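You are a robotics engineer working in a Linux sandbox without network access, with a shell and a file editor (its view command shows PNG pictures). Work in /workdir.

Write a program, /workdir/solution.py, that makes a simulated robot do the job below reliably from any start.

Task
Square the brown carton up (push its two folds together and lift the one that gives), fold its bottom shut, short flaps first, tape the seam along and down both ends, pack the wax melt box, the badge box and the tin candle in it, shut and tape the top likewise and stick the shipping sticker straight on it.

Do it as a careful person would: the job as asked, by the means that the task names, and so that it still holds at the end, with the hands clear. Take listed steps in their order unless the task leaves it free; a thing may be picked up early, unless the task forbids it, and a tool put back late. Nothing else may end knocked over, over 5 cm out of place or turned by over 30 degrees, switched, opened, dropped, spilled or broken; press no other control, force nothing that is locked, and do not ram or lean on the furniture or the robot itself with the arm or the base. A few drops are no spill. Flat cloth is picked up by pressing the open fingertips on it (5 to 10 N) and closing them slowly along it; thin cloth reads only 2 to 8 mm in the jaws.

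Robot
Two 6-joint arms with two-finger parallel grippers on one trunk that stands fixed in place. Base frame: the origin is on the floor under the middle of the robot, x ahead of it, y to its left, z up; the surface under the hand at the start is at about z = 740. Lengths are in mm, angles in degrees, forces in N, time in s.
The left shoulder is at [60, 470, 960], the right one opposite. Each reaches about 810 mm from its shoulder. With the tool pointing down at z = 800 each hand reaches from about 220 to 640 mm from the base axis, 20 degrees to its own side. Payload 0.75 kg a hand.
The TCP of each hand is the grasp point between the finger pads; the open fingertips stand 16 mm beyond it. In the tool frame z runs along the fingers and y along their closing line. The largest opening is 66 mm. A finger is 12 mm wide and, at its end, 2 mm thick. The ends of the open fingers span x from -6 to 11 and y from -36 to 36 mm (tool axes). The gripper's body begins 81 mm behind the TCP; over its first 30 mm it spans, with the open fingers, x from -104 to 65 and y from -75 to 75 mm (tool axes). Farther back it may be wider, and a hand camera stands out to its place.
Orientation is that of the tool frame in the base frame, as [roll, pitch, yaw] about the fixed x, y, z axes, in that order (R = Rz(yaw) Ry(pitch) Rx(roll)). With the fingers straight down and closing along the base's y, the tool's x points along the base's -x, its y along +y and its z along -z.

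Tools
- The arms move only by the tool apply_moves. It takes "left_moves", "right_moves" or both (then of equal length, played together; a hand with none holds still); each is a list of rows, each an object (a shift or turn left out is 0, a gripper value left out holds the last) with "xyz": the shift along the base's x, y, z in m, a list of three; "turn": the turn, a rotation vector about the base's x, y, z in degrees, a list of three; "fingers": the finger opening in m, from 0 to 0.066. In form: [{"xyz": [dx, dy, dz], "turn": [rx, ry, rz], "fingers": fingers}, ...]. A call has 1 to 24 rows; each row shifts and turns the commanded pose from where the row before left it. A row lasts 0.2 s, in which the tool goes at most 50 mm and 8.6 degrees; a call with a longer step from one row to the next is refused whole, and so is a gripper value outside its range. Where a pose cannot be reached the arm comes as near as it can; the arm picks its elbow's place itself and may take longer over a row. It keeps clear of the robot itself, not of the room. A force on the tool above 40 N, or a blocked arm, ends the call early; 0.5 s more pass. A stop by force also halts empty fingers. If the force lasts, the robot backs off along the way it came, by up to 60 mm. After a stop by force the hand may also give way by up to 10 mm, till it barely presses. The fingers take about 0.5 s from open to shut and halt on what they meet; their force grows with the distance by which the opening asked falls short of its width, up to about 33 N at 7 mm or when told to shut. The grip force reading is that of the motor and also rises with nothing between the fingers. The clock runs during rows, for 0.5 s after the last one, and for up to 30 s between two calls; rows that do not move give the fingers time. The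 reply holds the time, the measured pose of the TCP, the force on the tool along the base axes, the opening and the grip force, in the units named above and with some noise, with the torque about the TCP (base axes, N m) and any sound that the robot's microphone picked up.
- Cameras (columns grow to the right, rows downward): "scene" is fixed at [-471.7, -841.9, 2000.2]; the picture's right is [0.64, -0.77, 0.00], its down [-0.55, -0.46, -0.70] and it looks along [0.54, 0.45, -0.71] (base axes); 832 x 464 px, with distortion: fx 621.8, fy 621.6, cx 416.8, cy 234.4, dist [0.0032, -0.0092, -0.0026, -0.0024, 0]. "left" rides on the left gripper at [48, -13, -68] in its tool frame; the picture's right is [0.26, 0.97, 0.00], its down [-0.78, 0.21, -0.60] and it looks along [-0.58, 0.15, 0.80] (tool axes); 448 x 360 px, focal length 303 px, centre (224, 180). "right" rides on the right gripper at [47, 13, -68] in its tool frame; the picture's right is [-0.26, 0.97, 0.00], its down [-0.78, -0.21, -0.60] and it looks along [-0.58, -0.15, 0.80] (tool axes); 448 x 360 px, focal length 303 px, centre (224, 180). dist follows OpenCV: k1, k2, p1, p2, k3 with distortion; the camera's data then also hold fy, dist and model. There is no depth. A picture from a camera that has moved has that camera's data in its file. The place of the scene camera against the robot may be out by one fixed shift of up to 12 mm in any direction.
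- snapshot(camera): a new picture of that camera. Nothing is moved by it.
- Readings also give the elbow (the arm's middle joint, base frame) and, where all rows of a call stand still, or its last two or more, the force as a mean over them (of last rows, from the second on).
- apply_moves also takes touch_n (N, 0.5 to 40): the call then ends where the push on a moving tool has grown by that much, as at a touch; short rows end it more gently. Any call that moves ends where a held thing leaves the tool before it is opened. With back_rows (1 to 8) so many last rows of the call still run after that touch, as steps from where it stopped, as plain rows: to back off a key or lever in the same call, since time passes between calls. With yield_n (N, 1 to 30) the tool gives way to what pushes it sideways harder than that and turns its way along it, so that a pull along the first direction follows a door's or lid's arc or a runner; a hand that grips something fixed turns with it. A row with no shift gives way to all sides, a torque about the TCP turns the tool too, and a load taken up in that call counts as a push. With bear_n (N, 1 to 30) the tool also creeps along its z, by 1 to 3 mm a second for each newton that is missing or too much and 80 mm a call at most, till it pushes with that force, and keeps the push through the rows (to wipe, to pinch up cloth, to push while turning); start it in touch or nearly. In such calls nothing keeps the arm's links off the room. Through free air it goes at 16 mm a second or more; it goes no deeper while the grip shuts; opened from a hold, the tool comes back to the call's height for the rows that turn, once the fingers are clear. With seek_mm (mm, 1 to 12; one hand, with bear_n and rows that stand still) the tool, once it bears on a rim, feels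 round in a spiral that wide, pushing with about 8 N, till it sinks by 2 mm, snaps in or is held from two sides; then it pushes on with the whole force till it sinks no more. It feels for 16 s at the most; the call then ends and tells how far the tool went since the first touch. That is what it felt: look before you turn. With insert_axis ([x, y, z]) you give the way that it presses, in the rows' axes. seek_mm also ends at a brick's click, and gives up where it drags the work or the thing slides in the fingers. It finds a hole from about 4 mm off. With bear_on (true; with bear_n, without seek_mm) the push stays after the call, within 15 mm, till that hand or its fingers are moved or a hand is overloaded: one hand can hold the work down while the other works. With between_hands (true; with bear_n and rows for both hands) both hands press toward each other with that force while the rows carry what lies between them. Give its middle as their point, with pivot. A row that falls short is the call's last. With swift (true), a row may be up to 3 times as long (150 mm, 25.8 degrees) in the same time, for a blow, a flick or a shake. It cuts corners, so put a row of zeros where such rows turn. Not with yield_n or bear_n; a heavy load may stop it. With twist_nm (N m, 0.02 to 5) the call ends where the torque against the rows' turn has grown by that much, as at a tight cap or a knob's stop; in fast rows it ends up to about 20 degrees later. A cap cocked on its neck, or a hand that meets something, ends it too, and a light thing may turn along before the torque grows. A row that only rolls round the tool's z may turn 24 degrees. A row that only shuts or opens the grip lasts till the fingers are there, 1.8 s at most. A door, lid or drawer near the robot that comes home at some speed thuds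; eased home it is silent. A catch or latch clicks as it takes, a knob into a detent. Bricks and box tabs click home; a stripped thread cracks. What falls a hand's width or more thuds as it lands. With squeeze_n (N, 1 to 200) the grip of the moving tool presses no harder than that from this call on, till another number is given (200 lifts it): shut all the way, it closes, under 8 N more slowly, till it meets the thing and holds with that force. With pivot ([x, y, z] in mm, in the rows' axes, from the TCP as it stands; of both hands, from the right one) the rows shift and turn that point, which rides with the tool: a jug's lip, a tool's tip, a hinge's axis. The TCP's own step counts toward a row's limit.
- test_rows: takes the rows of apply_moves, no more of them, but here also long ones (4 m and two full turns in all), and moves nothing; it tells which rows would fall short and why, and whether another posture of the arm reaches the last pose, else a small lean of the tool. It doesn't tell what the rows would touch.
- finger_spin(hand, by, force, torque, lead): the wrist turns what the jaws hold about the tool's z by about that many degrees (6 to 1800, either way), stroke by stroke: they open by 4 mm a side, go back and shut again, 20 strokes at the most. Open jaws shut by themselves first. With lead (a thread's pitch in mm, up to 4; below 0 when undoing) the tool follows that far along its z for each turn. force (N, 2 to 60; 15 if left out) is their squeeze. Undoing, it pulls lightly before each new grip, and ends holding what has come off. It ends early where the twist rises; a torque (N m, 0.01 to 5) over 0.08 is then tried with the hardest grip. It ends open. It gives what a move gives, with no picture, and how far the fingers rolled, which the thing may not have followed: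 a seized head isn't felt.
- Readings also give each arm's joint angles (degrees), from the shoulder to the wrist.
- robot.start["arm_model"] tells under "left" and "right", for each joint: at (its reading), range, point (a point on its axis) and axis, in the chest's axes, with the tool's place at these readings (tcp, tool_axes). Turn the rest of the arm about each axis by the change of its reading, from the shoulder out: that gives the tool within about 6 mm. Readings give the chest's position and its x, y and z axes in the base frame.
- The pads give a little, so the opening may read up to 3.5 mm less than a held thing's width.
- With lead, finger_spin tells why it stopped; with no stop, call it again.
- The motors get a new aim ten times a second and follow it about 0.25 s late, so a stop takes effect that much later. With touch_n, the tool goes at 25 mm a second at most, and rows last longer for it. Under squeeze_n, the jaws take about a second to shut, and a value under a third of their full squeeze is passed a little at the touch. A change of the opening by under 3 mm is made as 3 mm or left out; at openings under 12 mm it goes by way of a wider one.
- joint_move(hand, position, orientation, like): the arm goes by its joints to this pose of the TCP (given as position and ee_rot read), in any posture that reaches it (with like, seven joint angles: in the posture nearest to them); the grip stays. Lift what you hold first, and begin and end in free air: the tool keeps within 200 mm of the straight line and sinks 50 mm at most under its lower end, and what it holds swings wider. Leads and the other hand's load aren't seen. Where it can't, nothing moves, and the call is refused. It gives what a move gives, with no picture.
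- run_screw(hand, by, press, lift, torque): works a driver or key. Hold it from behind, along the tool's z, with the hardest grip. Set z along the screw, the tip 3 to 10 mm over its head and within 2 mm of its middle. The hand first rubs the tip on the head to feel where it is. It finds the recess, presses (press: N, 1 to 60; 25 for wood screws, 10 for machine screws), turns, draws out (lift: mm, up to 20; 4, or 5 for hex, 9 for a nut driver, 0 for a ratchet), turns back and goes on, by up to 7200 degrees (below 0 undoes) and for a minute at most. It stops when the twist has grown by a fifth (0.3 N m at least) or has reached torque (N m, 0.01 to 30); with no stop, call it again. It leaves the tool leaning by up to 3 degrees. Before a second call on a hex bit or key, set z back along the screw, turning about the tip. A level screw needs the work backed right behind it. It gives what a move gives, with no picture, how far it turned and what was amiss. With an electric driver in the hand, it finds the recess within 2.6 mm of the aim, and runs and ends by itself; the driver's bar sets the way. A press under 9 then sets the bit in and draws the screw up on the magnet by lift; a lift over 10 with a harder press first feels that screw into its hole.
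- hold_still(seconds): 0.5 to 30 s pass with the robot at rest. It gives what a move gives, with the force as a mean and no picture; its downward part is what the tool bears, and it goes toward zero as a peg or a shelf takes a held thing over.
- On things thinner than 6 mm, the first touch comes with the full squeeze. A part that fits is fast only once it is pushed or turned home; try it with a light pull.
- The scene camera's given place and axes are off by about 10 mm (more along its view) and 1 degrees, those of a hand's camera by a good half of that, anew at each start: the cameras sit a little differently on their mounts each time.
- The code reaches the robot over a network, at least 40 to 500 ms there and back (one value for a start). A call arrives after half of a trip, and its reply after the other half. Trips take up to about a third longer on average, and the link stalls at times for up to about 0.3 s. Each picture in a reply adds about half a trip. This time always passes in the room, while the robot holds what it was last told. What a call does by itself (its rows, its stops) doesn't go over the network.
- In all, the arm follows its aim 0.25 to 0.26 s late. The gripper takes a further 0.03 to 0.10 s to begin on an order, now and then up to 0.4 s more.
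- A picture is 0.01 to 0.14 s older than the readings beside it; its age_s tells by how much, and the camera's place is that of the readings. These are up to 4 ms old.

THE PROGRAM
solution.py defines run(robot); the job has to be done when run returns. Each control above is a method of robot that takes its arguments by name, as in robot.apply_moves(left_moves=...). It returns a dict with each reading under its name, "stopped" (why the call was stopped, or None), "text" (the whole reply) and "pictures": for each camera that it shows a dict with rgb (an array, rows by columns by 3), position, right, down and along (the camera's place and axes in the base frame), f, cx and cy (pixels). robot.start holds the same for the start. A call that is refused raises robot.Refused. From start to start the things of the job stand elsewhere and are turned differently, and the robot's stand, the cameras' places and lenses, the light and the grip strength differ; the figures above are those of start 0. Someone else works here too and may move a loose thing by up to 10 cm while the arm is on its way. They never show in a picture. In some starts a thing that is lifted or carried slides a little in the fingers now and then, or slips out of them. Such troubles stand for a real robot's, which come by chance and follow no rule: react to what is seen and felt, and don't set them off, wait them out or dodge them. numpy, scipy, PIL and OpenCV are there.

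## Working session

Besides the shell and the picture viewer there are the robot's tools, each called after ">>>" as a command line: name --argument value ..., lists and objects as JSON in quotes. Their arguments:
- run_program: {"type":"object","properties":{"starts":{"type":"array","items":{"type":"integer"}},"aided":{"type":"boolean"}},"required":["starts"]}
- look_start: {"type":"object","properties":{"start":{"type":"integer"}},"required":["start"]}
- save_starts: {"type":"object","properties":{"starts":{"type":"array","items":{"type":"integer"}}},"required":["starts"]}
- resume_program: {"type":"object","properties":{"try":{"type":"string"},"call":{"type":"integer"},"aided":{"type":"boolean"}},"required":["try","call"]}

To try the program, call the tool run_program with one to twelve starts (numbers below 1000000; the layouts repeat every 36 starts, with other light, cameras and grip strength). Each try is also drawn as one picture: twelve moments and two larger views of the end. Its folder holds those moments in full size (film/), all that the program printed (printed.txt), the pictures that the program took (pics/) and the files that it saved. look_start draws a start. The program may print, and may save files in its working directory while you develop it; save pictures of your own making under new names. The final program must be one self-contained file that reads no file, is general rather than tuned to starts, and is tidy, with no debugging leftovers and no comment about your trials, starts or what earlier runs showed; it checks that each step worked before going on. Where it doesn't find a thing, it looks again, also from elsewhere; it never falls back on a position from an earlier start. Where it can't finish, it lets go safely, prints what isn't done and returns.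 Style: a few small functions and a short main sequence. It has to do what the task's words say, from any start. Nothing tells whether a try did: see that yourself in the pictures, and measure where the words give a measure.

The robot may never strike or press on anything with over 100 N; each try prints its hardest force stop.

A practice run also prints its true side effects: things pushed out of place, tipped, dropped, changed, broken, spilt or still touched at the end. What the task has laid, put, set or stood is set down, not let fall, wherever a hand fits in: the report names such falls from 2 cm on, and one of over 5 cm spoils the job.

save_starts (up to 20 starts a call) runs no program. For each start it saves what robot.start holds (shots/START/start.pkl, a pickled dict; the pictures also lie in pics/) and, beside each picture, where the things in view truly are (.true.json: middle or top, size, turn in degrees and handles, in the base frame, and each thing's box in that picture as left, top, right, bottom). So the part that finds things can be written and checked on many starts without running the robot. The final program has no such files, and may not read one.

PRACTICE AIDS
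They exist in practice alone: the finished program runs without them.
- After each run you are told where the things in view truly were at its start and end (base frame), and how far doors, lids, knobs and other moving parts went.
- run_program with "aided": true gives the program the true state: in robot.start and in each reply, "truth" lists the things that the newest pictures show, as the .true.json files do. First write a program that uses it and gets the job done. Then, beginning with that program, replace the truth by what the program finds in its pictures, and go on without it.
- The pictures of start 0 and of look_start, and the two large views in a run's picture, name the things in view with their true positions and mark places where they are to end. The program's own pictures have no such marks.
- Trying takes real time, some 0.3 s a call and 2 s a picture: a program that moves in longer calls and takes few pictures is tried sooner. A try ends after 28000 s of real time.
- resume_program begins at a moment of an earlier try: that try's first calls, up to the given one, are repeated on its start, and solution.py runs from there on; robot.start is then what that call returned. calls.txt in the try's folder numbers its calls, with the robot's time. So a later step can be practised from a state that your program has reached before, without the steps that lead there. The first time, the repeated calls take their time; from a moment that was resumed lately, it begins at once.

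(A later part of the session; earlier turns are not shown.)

>>> run_program --starts '[24,3,8,15,1,5,13,17,20,34,36,38]' --aided true

```text
start 24: the simulator could not run this start; take another

start 3: the program did not end by itself; ended at 60 s after 42 calls; force stops 0; side effects: none; picture: runs/089_start3/film.png
truly, at the start (base frame, mm): brown carton middle [343.0, -178.0, 742.0], turned -91.0 degrees; wax melt box middle [413.0, -15.0, 756.0], turned -174.0 degrees; brown carton inside top [299.0, -178.0, 818.0], turned -91.0 degrees; badge box middle [245.0, 126.0, 754.0], turned 93.0 degrees; tin candle middle [282.0, -3.0, 758.0], turned -97.0 degrees; shipping sticker middle [327.0, 218.0, 815.0], turned -94.0 degrees; label feeder middle [353.0, 216.0, 777.0], turned -94.0 degrees; brown carton left wall middle [344.0, -148.0, 748.0], turned to 2.0 degrees (shut 90.0, open 0.0); brown carton left top flap middle [429.0, -149.0, 748.0], turned to 0.0 degrees (shut 90.0, open 0.0); brown carton front top flap middle [432.0, -179.0, 742.0], turned to 0.0 degrees (shut 90.0, open 0.0); brown carton back wall middle [342.0, -328.0, 751.0], turned to 178.0 degrees (shut 90.0, open 0.0); brown carton left bottom flap middle [259.0, -147.0, 748.0], turned to 0.0 degrees (shut 90.0, open 0.0); brown carton front bottom flap middle [254.0, -177.0, 742.0], turned to 0.0 degrees (shut 90.0, open 0.0); brown carton back top flap middle [431.0, -329.0, 751.0], turned to 0.0 degrees (shut 90.0, open 0.0); brown carton back bottom flap middle [253.0, -327.0, 751.0], turned to 0.0 degrees (shut 90.0, open 0.0); leaflet middle [637.0, -120.0, 873.0], turned -100.0 degrees
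truly, at the end (base frame, mm): wax melt box middle [413.0, -15.0, 756.0], turned -174.0 degrees; brown carton inside top [299.0, -178.0, 818.0], turned -91.0 degrees; badge box middle [245.0, 126.0, 754.0], turned 93.0 degrees; tin candle middle [282.0, -3.0, 758.0], turned -97.0 degrees; shipping sticker middle [327.0, 218.0, 815.0], turned -94.0 degrees; label feeder middle [353.0, 216.0, 777.0], turned -94.0 degrees; red tape gun middle [467.0, -556.0, 769.0], turned -7.0 degrees; brown carton right wall middle [341.0, -358.0, 744.0], turned to 2.0 degrees (shut 90.0, open 0.0); brown carton right top flap middle [426.0, -359.0, 744.0], turned to -0.0 degrees (shut 90.0, open 0.0); brown carton back wall middle [342.0, -328.0, 751.0], turned to 178.0 degrees (shut 90.0, open 0.0); brown carton right bottom flap middle [256.0, -357.0, 744.0], turned to -0.0 degrees (shut 90.0, open 0.0); brown carton back top flap middle [431.0, -329.0, 751.0], turned to 0.0 degrees (shut 90.0, open 0.0); brown carton back bottom flap middle [253.0, -327.0, 751.0], turned to 0.0 degrees (shut 90.0, open 0.0)
truly, parts that move: brown carton left wall turns from 90 (shut) to 0 (open) degrees: 2 at the start, 2 to 2 on the way, 2 at the end; brown carton left top flap turns from 90 (shut) to 0 (open) degrees: 0 at the start, 0 to 0 on the way, 0 at the end; brown carton front top flap turns from 90 (shut) to 0 (open) degrees: 0 at the start, 0 to 0 on the way, 0 at the end; brown carton back wall turns from 90 (shut) to 0 (open) degrees: 178 at the start, 178 to 178 on the way, 178 at the end; brown carton left bottom flap turns from 90 (shut) to 0 (open) degrees: 0 at the start, 0 to 0 on the way, 0 at the end; brown carton front bottom flap turns from 90 (shut) to 0 (open) degrees: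 0 at the start, 0 to 0 on the way, 0 at the end; brown carton back top flap turns from 90 (shut) to 0 (open) degrees: 0 at the start, 0 to 0 on the way, 0 at the end; brown carton back bottom flap turns from 90 (shut) to 0 (open) degrees: 0 at the start, 0 to 0 on the way, 0 at the end

start 8: the simulator could not run this start; take another

start 15: the program ran to its end; ended at 1953 s after 986 calls; force stops 0; side effects: order sticker is still touched; picture: runs/089_start15/film.png
truly, at the start (base frame, mm): brown carton middle [420.0, -110.0, 742.0], turned -67.0 degrees; wax melt box middle [483.0, 145.0, 756.0], turned -74.0 degrees; brown carton inside top [379.0, -128.0, 818.0], turned -67.0 degrees; badge box middle [383.0, 142.0, 754.0], turned -103.0 degrees; tin candle middle [537.0, 324.0, 758.0], turned 15.0 degrees; shipping sticker middle [630.0, 154.0, 815.0], turned -74.0 degrees; brown carton left bottom flap middle [330.0, -116.0, 748.0], turned to 0.0 degrees (shut 90.0, open 0.0); brown carton left wall middle [408.0, -82.0, 748.0], turned to 2.0 degrees (shut 90.0, open 0.0); brown carton front bottom flap middle [338.0, -145.0, 742.0], turned to 0.0 degrees (shut 90.0, open 0.0); brown carton left top flap middle [486.0, -49.0, 748.0], turned to 0.0 degrees (shut 90.0, open 0.0); brown carton front top flap middle [501.0, -75.0, 742.0], turned to 0.0 degrees (shut 90.0, open 0.0); brown carton back bottom flap middle [397.0, -283.0, 751.0], turned to 0.0 degrees (shut 90.0, open 0.0); brown carton back wall middle [479.0, -248.0, 751.0], turned to 178.0 degrees (shut 90.0, open 0.0); brown carton right bottom flap middle [413.0, -309.0, 744.0], turned to -0.0 degrees (shut 90.0, open 0.0); brown carton right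 wall middle [491.0, -276.0, 744.0], turned to 2.0 degrees (shut 90.0, open 0.0); brown carton back top flap middle [560.0, -213.0, 751.0], turned to 0.0 degrees (shut 90.0, open 0.0)
truly, at the end (base frame, mm): brown carton middle [268.0, -214.0, 792.0], turned 137.0 degrees; tin candle middle [312.0, -152.0, 796.0], turned 143.0 degrees; shipping sticker middle [302.0, 229.0, 984.0], turned -113.0 degrees; brown carton front top flap middle [286.0, -194.0, 870.0], turned to 45.6 degrees (shut 90.0, open 0.0); brown carton left top flap middle [369.0, -204.0, 841.0], turned to 87.5 degrees (shut 90.0, open 0.0); brown carton left wall middle [397.0, -230.0, 792.0], turned to 88.9 degrees (shut 90.0, open 0.0); brown carton back top flap middle [351.0, -121.0, 867.0], turned to 51.3 degrees (shut 90.0, open 0.0); red tape gun middle [503.0, -504.0, 769.0], turned 0.0 degrees; brown carton right top flap middle [270.0, -109.0, 841.0], turned to 87.8 degrees (shut 90.0, open 0.0); brown carton back wall middle [371.0, -100.0, 792.0], turned to 91.1 degrees (shut 90.0, open 0.0); brown carton back bottom flap middle [345.0, -128.0, 742.0], turned to 90.0 degrees (shut 90.0, open 0.0); label feeder middle [655.0, 161.0, 777.0], turned -74.0 degrees; brown carton right bottom flap middle [270.0, -109.0, 745.0], turned to 89.7 degrees (shut 90.0, open 0.0)
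truly, parts that move: brown carton left bottom flap turns from 90 (shut) to 0 (open) degrees: 0 at the start, 0 to 145 on the way, 89.7 at the end; brown carton left wall turns from 90 (shut) to 0 (open) degrees: 2 at the start, 2 to 135 on the way, 88.9 at the end; brown carton front bottom flap turns from 90 (shut) to 0 (open) degrees: 0 at the start, -1.6 to 90.3 on the way, 90 at the end; brown carton left top flap turns from 90 (shut) to 0 (open) degrees: 0 at the start, 0 to 141.1 on the way, 87.5 at the end; brown carton front top flap turns from 90 (shut) to 0 (open) degrees: 0 at the start, -70.6 to 87.9 on the way, 45.6 at the end; brown carton back bottom flap turns from 90 (shut) to 0 (open) degrees: 0 at the start, -12.7 to 90.3 on the way, 90 at the end; brown carton back wall turns from 90 (shut) to 0 (open) degrees: 178 at the start, 45 to 178 on the way, 91.1 at the end; brown carton right bottom flap turns from 90 (shut) to 0 (open) degrees: -0 at the start, -0 to 146 on the way, 89.7 at the end
FAILED tape_top
FAILED sticker

start 1: the program did not end by itself; ended at 55 s after 40 calls; force stops 0; side effects: none; picture: runs/089_start1/film.png
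truly, at the start (base frame, mm): brown carton middle [478.0, -95.0, 742.0], turned -95.0 degrees; wax melt box middle [263.0, -47.0, 756.0], turned -89.0 degrees; brown carton inside top [434.0, -91.0, 818.0], turned -95.0 degrees; badge box middle [343.0, 236.0, 754.0], turned -71.0 degrees; tin candle middle [316.0, 120.0, 758.0], turned -171.0 degrees; shipping sticker middle [466.0, 189.0, 815.0], turned -69.0 degrees; label feeder middle [490.0, 198.0, 777.0], turned -69.0 degrees; brown carton front bottom flap middle [390.0, -87.0, 742.0], turned to 0.0 degrees (shut 90.0, open 0.0); brown carton left bottom flap middle [397.0, -58.0, 748.0], turned to 0.0 degrees (shut 90.0, open 0.0); brown carton back bottom flap middle [376.0, -237.0, 751.0], turned to 0.0 degrees (shut 90.0, open 0.0); brown carton left wall middle [481.0, -65.0, 748.0], turned to 2.0 degrees (shut 90.0, open 0.0); brown carton back wall middle [465.0, -245.0, 751.0], turned to 178.0 degrees (shut 90.0, open 0.0); brown carton left top flap middle [566.0, -73.0, 748.0], turned to 0.0 degrees (shut 90.0, open 0.0); brown carton front top flap middle [567.0, -103.0, 742.0], turned to 0.0 degrees (shut 90.0, open 0.0); brown carton back top flap middle [553.0, -253.0, 751.0], turned to 0.0 degrees (shut 90.0, open 0.0)
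truly, at the end (base frame, mm): brown carton middle [478.0, -95.0, 742.0], turned -95.0 degrees; wax melt box middle [263.0, -47.0, 756.0], turned -89.0 degrees; brown carton inside top [434.0, -91.0, 818.0], turned -95.0 degrees; badge box middle [343.0, 236.0, 754.0], turned -71.0 degrees; tin candle middle [316.0, 120.0, 758.0], turned -171.0 degrees; shipping sticker middle [466.0, 189.0, 815.0], turned -69.0 degrees; label feeder middle [490.0, 198.0, 777.0], turned -69.0 degrees; red tape gun middle [553.0, -530.0, 769.0], turned -5.0 degrees; brown carton right wall middle [462.0, -275.0, 744.0], turned to 2.0 degrees (shut 90.0, open 0.0); brown carton back bottom flap middle [376.0, -237.0, 751.0], turned to 0.0 degrees (shut 90.0, open 0.0); brown carton back wall middle [465.0, -245.0, 751.0], turned to 178.0 degrees (shut 90.0, open 0.0); brown carton right top flap middle [547.0, -282.0, 744.0], turned to -0.0 degrees (shut 90.0, open 0.0); brown carton back top flap middle [553.0, -253.0, 751.0], turned to 0.0 degrees (shut 90.0, open 0.0); brown carton left bottom flap middle [397.0, -58.0, 748.0], turned to 0.0 degrees (shut 90.0, open 0.0)
truly, parts that move: brown carton front bottom flap turns from 90 (shut) to 0 (open) degrees: 0 at the start, 0 to 0 on the way, 0 at the end; brown carton left bottom flap turns from 90 (shut) to 0 (open) degrees: 0 at the start, 0 to 0 on the way, 0 at the end; brown carton back bottom flap turns from 90 (shut) to 0 (open) degrees: 0 at the start, 0 to 0 on the way, 0 at the end; brown carton left wall turns from 90 (shut) to 0 (open) degrees: 2 at the start, 2 to 2 on the way, 2 at the end; brown carton back wall turns from 90 (shut) to 0 (open) degrees: 178 at the start, 178 to 178 on the way, 178 at the end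; brown carton left top flap turns from 90 (shut) to 0 (open) degrees: 0 at the start, 0 to 0 on the way, 0 at the end; brown carton front top flap turns from 90 (shut) to 0 (open) degrees: 0 at the start, 0 to 0 on the way, 0 at the end; brown carton back top flap turns from 90 (shut) to 0 (open) degrees: 0 at the start, 0 to 0 on the way, 0 at the end

start 5: the simulator could not run this start; take another

start 13: the program ran to its end; ended at 1511 s after 837 calls; force stops 0; side effects: none; picture: runs/089_start13/film.png
truly, at the start (base frame, mm): brown carton middle [367.0, -212.0, 742.0], turned -113.0 degrees; wax melt box middle [371.0, -26.0, 756.0], turned -81.0 degrees; brown carton inside top [326.0, -195.0, 818.0], turned -113.0 degrees; badge box middle [269.0, 108.0, 754.0], turned 114.0 degrees; tin candle middle [261.0, -5.0, 758.0], turned -42.0 degrees; shipping sticker middle [510.0, 2.0, 815.0], turned -88.0 degrees; brown carton back top flap middle [392.0, -384.0, 751.0], turned to 0.0 degrees (shut 90.0, open 0.0); brown carton front top flap middle [449.0, -246.0, 742.0], turned to 0.0 degrees (shut 90.0, open 0.0); brown carton left top flap middle [457.0, -217.0, 748.0], turned to 0.0 degrees (shut 90.0, open 0.0); label feeder middle [536.0, 4.0, 777.0], turned -88.0 degrees; brown carton back wall middle [310.0, -350.0, 751.0], turned to 178.0 degrees (shut 90.0, open 0.0); brown carton left wall middle [379.0, -184.0, 748.0], turned to 2.0 degrees (shut 90.0, open 0.0); brown carton left bottom flap middle [300.0, -152.0, 748.0], turned to 0.0 degrees (shut 90.0, open 0.0); red tape gun middle [443.0, -577.0, 769.0], turned 20.0 degrees; brown carton front bottom flap middle [285.0, -178.0, 742.0], turned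 to 0.0 degrees (shut 90.0, open 0.0); brown carton back bottom flap middle [228.0, -316.0, 751.0], turned to 0.0 degrees (shut 90.0, open 0.0)
truly, at the end (base frame, mm): brown carton middle [365.0, -214.0, 792.0], turned 175.0 degrees; shipping sticker middle [387.0, -108.0, 845.0], turned -97.0 degrees; brown carton front top flap middle [369.0, -176.0, 843.0], turned to 90.2 degrees (shut 90.0, open 0.0); brown carton right top flap middle [303.0, -130.0, 839.0], turned to 90.0 degrees (shut 90.0, open 0.0); brown carton left top flap middle [439.0, -144.0, 839.0], turned to 90.0 degrees (shut 90.0, open 0.0); brown carton back top flap middle [373.0, -98.0, 843.0], turned to 90.3 degrees (shut 90.0, open 0.0); red tape gun middle [446.0, -576.0, 769.0], turned 19.0 degrees; brown carton right wall middle [264.0, -127.0, 792.0], turned to 88.6 degrees (shut 90.0, open 0.0); brown carton left wall middle [477.0, -147.0, 792.0], turned to 88.6 degrees (shut 90.0, open 0.0); brown carton back wall middle [376.0, -60.0, 792.0], turned to 91.4 degrees (shut 90.0, open 0.0); label feeder middle [536.0, 4.0, 777.0], turned -88.0 degrees
truly, parts that move: brown carton back top flap turns from 90 (shut) to 0 (open) degrees: 0 at the start, -68.4 to 90.3 on the way, 90.3 at the end; brown carton front top flap turns from 90 (shut) to 0 (open) degrees: 0 at the start, -68.5 to 90.3 on the way, 90.2 at the end; brown carton left top flap turns from 90 (shut) to 0 (open) degrees: 0 at the start, 0 to 138.6 on the way, 90 at the end; brown carton back wall turns from 90 (shut) to 0 (open) degrees: 178 at the start, 45 to 178 on the way, 91.4 at the end; brown carton left wall turns from 90 (shut) to 0 (open) degrees: 2 at the start, 2 to 135 on the way, 88.6 at the end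; brown carton left bottom flap turns from 90 (shut) to 0 (open) degrees: 0 at the start, 0 to 144.2 on the way, 89.7 at the end; brown carton front bottom flap turns from 90 (shut) to 0 (open) degrees: 0 at the start, -1 to 90.3 on the way, 90 at the end; brown carton back bottom flap turns from 90 (shut) to 0 (open) degrees: 0 at the start, -13.2 to 90.3 on the way, 90 at the end

start 17: the program ran to its end; ended at 1726 s after 932 calls; force stops 1, the hardest at 40 N; side effects: order sticker is still touched; picture: runs/089_start17/film.png
truly, at the start (base frame, mm): brown carton middle [350.0, -59.0, 742.0], turned -89.0 degrees; wax melt box middle [482.0, 98.0, 756.0], turned 12.0 degrees; brown carton inside top [306.0, -60.0, 818.0], turned -89.0 degrees; badge box middle [339.0, 321.0, 754.0], turned -117.0 degrees; tin candle middle [313.0, 113.0, 758.0], turned 107.0 degrees; shipping sticker middle [454.0, 290.0, 815.0], turned -90.0 degrees; brown carton left bottom flap middle [265.0, -31.0, 748.0], turned to 0.0 degrees (shut 90.0, open 0.0); brown carton left wall middle [350.0, -29.0, 748.0], turned to 2.0 degrees (shut 90.0, open 0.0); brown carton front bottom flap middle [262.0, -61.0, 742.0], turned to 0.0 degrees (shut 90.0, open 0.0); label feeder middle [480.0, 290.0, 777.0], turned -90.0 degrees; brown carton left top flap middle [435.0, -27.0, 748.0], turned to 0.0 degrees (shut 90.0, open 0.0); brown carton back bottom flap middle [265.0, -211.0, 751.0], turned to 0.0 degrees (shut 90.0, open 0.0); brown carton front top flap middle [439.0, -57.0, 742.0], turned to 0.0 degrees (shut 90.0, open 0.0); brown carton back wall middle [354.0, -209.0, 751.0], turned to 178.0 degrees (shut 90.0, open 0.0); brown carton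 back top flap middle [443.0, -207.0, 751.0], turned to 0.0 degrees (shut 90.0, open 0.0)
truly, at the end (base frame, mm): brown carton middle [260.0, -212.0, 792.0], turned 137.0 degrees; wax melt box middle [350.0, -190.0, 763.0], turned -44.0 degrees; tin candle middle [306.0, -146.0, 796.0], turned -156.0 degrees; shipping sticker middle [340.0, 222.0, 1021.0], turned -54.0 degrees; red tape gun middle [387.0, -415.0, 769.0], turned 9.0 degrees; brown carton left top flap middle [360.0, -201.0, 840.0], turned to 88.2 degrees (shut 90.0, open 0.0); brown carton front top flap middle [279.0, -192.0, 870.0], turned to 45.5 degrees (shut 90.0, open 0.0); brown carton left wall middle [389.0, -226.0, 792.0], turned to 88.2 degrees (shut 90.0, open 0.0); label feeder middle [492.0, 292.0, 777.0], turned -97.0 degrees; brown carton back top flap middle [341.0, -118.0, 867.0], turned to 51.9 degrees (shut 90.0, open 0.0); brown carton left bottom flap middle [360.0, -201.0, 745.0], turned to 89.7 degrees (shut 90.0, open 0.0); brown carton right top flap middle [261.0, -107.0, 840.0], turned to 88.4 degrees (shut 90.0, open 0.0); brown carton back wall middle [361.0, -96.0, 792.0], turned to 91.8 degrees (shut 90.0, open 0.0); brown carton right wall middle [232.0, -81.0, 792.0], turned to 88.2 degrees (shut 90.0, open 0.0)
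truly, parts that move: brown carton left bottom flap turns from 90 (shut) to 0 (open) degrees: 0 at the start, 0 to 146 on the way, 89.7 at the end; brown carton left wall turns from 90 (shut) to 0 (open) degrees: 2 at the start, 2 to 135 on the way, 88.2 at the end; brown carton front bottom flap turns from 90 (shut) to 0 (open) degrees: 0 at the start, -3.2 to 90.3 on the way, 90 at the end; brown carton left top flap turns from 90 (shut) to 0 (open) degrees: 0 at the start, 0 to 141 on the way, 88.2 at the end; brown carton back bottom flap turns from 90 (shut) to 0 (open) degrees: 0 at the start, -2.6 to 90.3 on the way, 90 at the end; brown carton front top flap turns from 90 (shut) to 0 (open) degrees: 0 at the start, -68.4 to 89.8 on the way, 45.5 at the end; brown carton back wall turns from 90 (shut) to 0 (open) degrees: 178 at the start, 45 to 178 on the way, 91.8 at the end; brown carton back top flap turns from 90 (shut) to 0 (open) degrees: 0 at the start, -67.8 to 90.3 on the way, 51.9 at the end
FAILED tape_top
FAILED sticker

start 20: the simulator could not run this start; take another

start 34: the program ran to its end; ended at 343 s after 215 calls; force stops 0; side effects: order badges on the floor; order badges was dropped, not set down; badge box was let fall 71 cm into its place; picture: runs/089_start34/film.png
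truly, at the start (base frame, mm): wax melt box middle [346.0, 175.0, 756.0], turned -127.0 degrees; brown carton inside top [371.0, -219.0, 818.0], turned -76.0 degrees; badge box middle [502.0, 0.0, 754.0], turned -100.0 degrees; tin candle middle [406.0, 11.0, 758.0], turned -114.0 degrees; shipping sticker middle [613.0, 97.0, 815.0], turned -113.0 degrees; brown carton left bottom flap middle [325.0, -200.0, 748.0], turned to 0.0 degrees (shut 90.0, open 0.0); brown carton left wall middle [407.0, -179.0, 748.0], turned to 2.0 degrees (shut 90.0, open 0.0); brown carton front bottom flap middle [328.0, -230.0, 742.0], turned to 0.0 degrees (shut 90.0, open 0.0); brown carton left top flap middle [490.0, -159.0, 748.0], turned to 0.0 degrees (shut 90.0, open 0.0); brown carton front top flap middle [501.0, -187.0, 742.0], turned to 0.0 degrees (shut 90.0, open 0.0); brown carton back bottom flap middle [364.0, -375.0, 751.0], turned to 0.0 degrees (shut 90.0, open 0.0); brown carton back wall middle [450.0, -354.0, 751.0], turned to 178.0 degrees (shut 90.0, open 0.0); brown carton right bottom flap middle [375.0, -404.0, 744.0], turned to -0.0 degrees (shut 90.0, open 0.0); brown carton right wall middle [458.0, -384.0, 744.0], turned to 2.0 degrees (shut 90.0, open 0.0); brown carton back top flap middle [537.0, -333.0, 751.0], turned to 0.0 degrees (shut 90.0, open 0.0); brown carton right top flap middle [540.0, -363.0, 744.0], turned to -0.0 degrees (shut 90.0, open 0.0)
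truly, at the end (base frame, mm): wax melt box middle [346.0, 175.0, 756.0], turned -127.0 degrees; brown carton inside top [371.0, -219.0, 818.0], turned -76.0 degrees; badge box middle [271.0, 373.0, 14.0], turned 75.0 degrees; tin candle middle [440.0, 260.0, 758.0], turned 57.0 degrees; shipping sticker middle [613.0, 97.0, 815.0], turned -113.0 degrees; brown carton back bottom flap middle [364.0, -375.0, 751.0], turned to 0.0 degrees (shut 90.0, open 0.0); brown carton right bottom flap middle [375.0, -404.0, 744.0], turned to -0.0 degrees (shut 90.0, open 0.0); brown carton back wall middle [450.0, -354.0, 751.0], turned to 178.0 degrees (shut 90.0, open 0.0); brown carton right wall middle [458.0, -384.0, 744.0], turned to 2.0 degrees (shut 90.0, open 0.0); brown carton back top flap middle [537.0, -333.0, 751.0], turned to 0.0 degrees (shut 90.0, open 0.0); brown carton right top flap middle [540.0, -363.0, 744.0], turned to -0.0 degrees (shut 90.0, open 0.0); brown carton front bottom flap middle [328.0, -230.0, 742.0], turned to 0.0 degrees (shut 90.0, open 0.0); brown carton left bottom flap middle [325.0, -200.0, 748.0], turned to 0.0 degrees (shut 90.0, open 0.0); brown carton left wall middle [407.0, -179.0, 748.0], turned to 2.0 degrees (shut 90.0, open 0.0); red tape gun middle [423.0, -645.0, 769.0], turned 5.0 degrees; brown carton front top flap middle [501.0, -187.0, 742.0], turned to 0.0 degrees (shut 90.0, open 0.0)
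truly, parts that move: brown carton left bottom flap turns from 90 (shut) to 0 (open) degrees: 0 at the start, 0 to 0 on the way, 0 at the end; brown carton left wall turns from 90 (shut) to 0 (open) degrees: 2 at the start, 2 to 2 on the way, 2 at the end; brown carton front bottom flap turns from 90 (shut) to 0 (open) degrees: 0 at the start, 0 to 0 on the way, 0 at the end; brown carton left top flap turns from 90 (shut) to 0 (open) degrees: 0 at the start, 0 to 0 on the way, 0 at the end; brown carton front top flap turns from 90 (shut) to 0 (open) degrees: 0 at the start, 0 to 0 on the way, 0 at the end; brown carton back bottom flap turns from 90 (shut) to 0 (open) degrees: 0 at the start, 0 to 0 on the way, 0 at the end; brown carton back wall turns from 90 (shut) to 0 (open) degrees: 178 at the start, 178 to 178 on the way, 178 at the end; brown carton right bottom flap turns from 90 (shut) to 0 (open) degrees: -0 at the start, -0 to -0 on the way, -0 at the end
FAILED clear_the_bench

start 36: the program ran to its end; ended at 845 s after 379 calls; force stops 2, the hardest at 52 N; side effects: none; picture: runs/089_start36/film.png
truly, at the start (base frame, mm): brown carton middle [358.0, -149.0, 742.0], turned -79.0 degrees; wax melt box middle [340.0, 203.0, 756.0], turned -85.0 degrees; brown carton inside top [314.0, -157.0, 818.0], turned -79.0 degrees; badge box middle [248.0, 177.0, 754.0], turned 1.0 degrees; tin candle middle [279.0, 95.0, 758.0], turned -152.0 degrees; shipping sticker middle [473.0, 146.0, 815.0], turned -103.0 degrees; label feeder middle [498.0, 141.0, 777.0], turned -103.0 degrees; brown carton left bottom flap middle [268.0, -135.0, 748.0], turned to 0.0 degrees (shut 90.0, open 0.0); brown carton left wall middle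 [352.0, -119.0, 748.0], turned to 2.0 degrees (shut 90.0, open 0.0); brown carton front bottom flap middle [270.0, -166.0, 742.0], turned to 0.0 degrees (shut 90.0, open 0.0); brown carton left top flap middle [435.0, -103.0, 748.0], turned to 0.0 degrees (shut 90.0, open 0.0); brown carton front top flap middle [445.0, -131.0, 742.0], turned to 0.0 degrees (shut 90.0, open 0.0); brown carton back bottom flap middle [299.0, -313.0, 751.0], turned to 0.0 degrees (shut 90.0, open 0.0); brown carton back wall middle [386.0, -296.0, 751.0], turned to 178.0 degrees (shut 90.0, open 0.0); brown carton right bottom flap middle [309.0, -342.0, 744.0], turned to -0.0 degrees (shut 90.0, open 0.0); brown carton right wall middle [392.0, -325.0, 744.0], turned to 2.0 degrees (shut 90.0, open 0.0)
truly, at the end (base frame, mm): brown carton middle [379.0, -113.0, 745.0], turned -97.0 degrees; wax melt box middle [340.0, 203.0, 756.0], turned -85.0 degrees; badge box middle [248.0, 177.0, 754.0], turned 1.0 degrees; tin candle middle [279.0, 95.0, 758.0], turned -152.0 degrees; shipping sticker middle [473.0, 146.0, 815.0], turned -103.0 degrees; red tape gun middle [385.0, -463.0, 790.0], turned -43.0 degrees; label feeder middle [498.0, 141.0, 777.0], turned -103.0 degrees; brown carton right wall middle [356.0, -292.0, 742.0], turned to 2.0 degrees (shut 90.0, open 0.0); brown carton back wall middle [360.0, -262.0, 749.0], turned to 178.0 degrees (shut 90.0, open 0.0); brown carton right top flap middle [441.0, -303.0, 742.0], turned to 0.1 degrees (shut 90.0, open 0.0); brown carton right bottom flap middle [272.0, -281.0, 742.0], turned to 0.6 degrees (shut 90.0, open 0.0); brown carton back top flap middle [448.0, -274.0, 749.0], turned to 0.2 degrees (shut 90.0, open 0.0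); brown carton back bottom flap middle [272.0, -251.0, 749.0], turned to -0.3 degrees (shut 90.0, open 0.0); brown carton left bottom flap middle [299.0, -73.0, 753.0], turned to -0.6 degrees (shut 90.0, open 0.0); brown carton left wall middle [383.0, -84.0, 753.0], turned to 2.0 degrees (shut 90.0, open 0.0); brown carton front bottom flap middle [291.0, -102.0, 746.0], turned to 0.6 degrees (shut 90.0, open 0.0)
truly, parts that move: brown carton left bottom flap turns from 90 (shut) to 0 (open) degrees: 0 at the start, -0.6 to 0 on the way, -0.6 at the end; brown carton left wall turns from 90 (shut) to 0 (open) degrees: 2 at the start, 2 to 2 on the way, 2 at the end; brown carton front bottom flap turns from 90 (shut) to 0 (open) degrees: 0 at the start, 0 to 0.6 on the way, 0.6 at the end; brown carton left top flap turns from 90 (shut) to 0 (open) degrees: 0 at the start, 0 to 0.2 on the way, 0.2 at the end; brown carton front top flap turns from 90 (shut) to 0 (open) degrees: 0 at the start, 0 to 0.1 on the way, 0.1 at the end; brown carton back bottom flap turns from 90 (shut) to 0 (open) degrees: 0 at the start, -0.3 to 0.1 on the way, -0.3 at the end; brown carton back wall turns from 90 (shut) to 0 (open) degrees: 178 at the start, 178 to 178 on the way, 178 at the end; brown carton right bottom flap turns from 90 (shut) to 0 (open) degrees: -0 at the start, -0 to 0.6 on the way, 0.6 at the end

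start 38: the program ran to its end; ended at 621 s after 305 calls; force stops 0; side effects: none; picture: runs/089_start38/film.png
truly, at the start (base frame, mm): brown carton middle [460.0, -90.0, 742.0], turned -90.0 degrees; wax melt box middle [347.0, 303.0, 756.0], turned -123.0 degrees; brown carton inside top [416.0, -90.0, 818.0], turned -90.0 degrees; badge box middle [337.0, 146.0, 754.0], turned 98.0 degrees; tin candle middle [447.0, 153.0, 758.0], turned -129.0 degrees; shipping sticker middle [539.0, 179.0, 815.0], turned -92.0 degrees; brown carton left bottom flap middle [375.0, -60.0, 748.0], turned to 0.0 degrees (shut 90.0, open 0.0); brown carton front bottom flap middle [371.0, -90.0, 742.0], turned to 0.0 degrees (shut 90.0, open 0.0); brown carton left wall middle [460.0, -60.0, 748.0], turned to 2.0 degrees (shut 90.0, open 0.0); brown carton back bottom flap middle [372.0, -240.0, 751.0], turned to 0.0 degrees (shut 90.0, open 0.0); brown carton right bottom flap middle [376.0, -270.0, 744.0], turned to -0.0 degrees (shut 90.0, open 0.0); label feeder middle [565.0, 178.0, 777.0], turned -92.0 degrees; brown carton back wall middle [461.0, -240.0, 751.0], turned to 178.0 degrees (shut 90.0, open 0.0); brown carton left top flap middle [545.0, -59.0, 748.0], turned to 0.0 degrees (shut 90.0, open 0.0); brown carton right wall middle [461.0, -270.0, 744.0], turned to 2.0 degrees (shut 90.0, open 0.0); brown carton front top flap middle [549.0, -89.0, 742.0], turned to 0.0 degrees (shut 90.0, open 0.0)
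truly, at the end (base frame, mm): wax melt box middle [347.0, 303.0, 756.0], turned -123.0 degrees; brown carton inside top [416.0, -89.0, 818.0], turned -90.0 degrees; badge box middle [337.0, 146.0, 754.0], turned 98.0 degrees; tin candle middle [447.0, 153.0, 758.0], turned -129.0 degrees; shipping sticker middle [539.0, 179.0, 815.0], turned -92.0 degrees; red tape gun middle [347.0, -499.0, 769.0], turned 117.0 degrees; brown carton right bottom flap middle [376.0, -269.0, 744.0], turned to -0.0 degrees (shut 90.0, open 0.0); brown carton back bottom flap middle [372.0, -239.0, 751.0], turned to 0.1 degrees (shut 90.0, open 0.0); brown carton right wall middle [461.0, -269.0, 744.0], turned to 2.0 degrees (shut 90.0, open 0.0); brown carton back wall middle [461.0, -239.0, 751.0], turned to 178.0 degrees (shut 90.0, open 0.0); label feeder middle [565.0, 178.0, 777.0], turned -92.0 degrees; brown carton right top flap middle [546.0, -269.0, 744.0], turned to -0.0 degrees (shut 90.0, open 0.0); brown carton back top flap middle [550.0, -239.0, 751.0], turned to 0.0 degrees (shut 90.0, open 0.0); brown carton left bottom flap middle [376.0, -59.0, 748.0], turned to 0.0 degrees (shut 90.0, open 0.0); brown carton left wall middle [461.0, -59.0, 748.0], turned to 2.0 degrees (shut 90.0, open 0.0); brown carton front bottom flap middle [372.0, -89.0, 742.0], turned to 0.0 degrees (shut 90.0, open 0.0)
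truly, parts that move: brown carton left bottom flap turns from 90 (shut) to 0 (open) degrees: 0 at the start, 0 to 0 on the way, 0 at the end; brown carton front bottom flap turns from 90 (shut) to 0 (open) degrees: 0 at the start, 0 to 0 on the way, 0 at the end; brown carton left wall turns from 90 (shut) to 0 (open) degrees: 2 at the start, 2 to 2 on the way, 2 at the end; brown carton back bottom flap turns from 90 (shut) to 0 (open) degrees: 0 at the start, 0 to 0.1 on the way, 0.1 at the end; brown carton right bottom flap turns from 90 (shut) to 0 (open) degrees: -0 at the start, -0 to -0 on the way, -0 at the end; brown carton back wall turns from 90 (shut) to 0 (open) degrees: 178 at the start, 178 to 178 on the way, 178 at the end; brown carton left top flap turns from 90 (shut) to 0 (open) degrees: 0 at the start, 0 to 0 on the way, 0 at the end; brown carton right wall turns from 90 (shut) to 0 (open) degrees: 2 at the start, 2 to 2 on the way, 2 at the end
```

```bash
cd /workdir; ls; ls runs | tail -20; wc -l src/*.py; cat tools/st; cat tools/bd
```

```text
pics
runs
shots
solution.py
src
start0
tools
view
085_start3
085_start33
085_start8
086_start33
087_start16
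087_start24
087_start3
088_start24
089_start1
089_start13
089_start15
089_start17
089_start20
089_start24
089_start3
089_start34
089_start36
089_start38
089_start5
089_start8
  160 src/p1_geometry.py
  297 src/p2_arms.py
  117 src/p3_vision.py
  260 src/p4_things.py
  159 src/p5_job.py
  130 src/p6_goods.py
  245 src/p7_carton.py
  293 src/p8_tape.py
  125 src/p8b_label.py
   56 src/p9_main.py
 1842 total
#!/bin/bash
# st RUN STEP [pattern]: the log of one step
sed -n "/^==== $2/,/^==== [^F]/p" /workdir/runs/$1/log.txt | sed -n '1p;2,${/^==== [a-z]/q;p}' | grep -E "${3:-##|====|!}" | sed 's/ *(\([0-9]*\)s) / /; s/^ *//' | cut -c1-${W:-200}
#!/usr/bin/env python3
# bd [last=STEP] [from=RUN:STEP[:ASSTEP]] [x=file]
import sys,glob,pickle
o=dict(a.split('=') for a in sys.argv[1:]); st=first=None
if 'from' in o:
    r,first,*as_=o['from'].split(':'); d=sorted(glob.glob(f'/workdir/runs/{r}*'))[0]; st=pickle.load(open(d+'/states.pkl','rb'))[first]; first=(as_ or [first])[0]; print('resume',d.split('/')[-1],'call',st[0])
s=''.join(open(f).read() for f in sorted(glob.glob('/workdir/src/p*.py')))
s+=f"\nSTATE={st!r}\nFIRST={first!r}\nLAST={o.get('last')!r}\nLATER={o.get('later')}\n"+open('/workdir/tools/dev.py').read()
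if 'x' in o: s+=open(f"/workdir/tools/{o['x']}.py").read()
compile(s,'solution.py','exec'); open('/workdir/solution.py','w').write(s)
```

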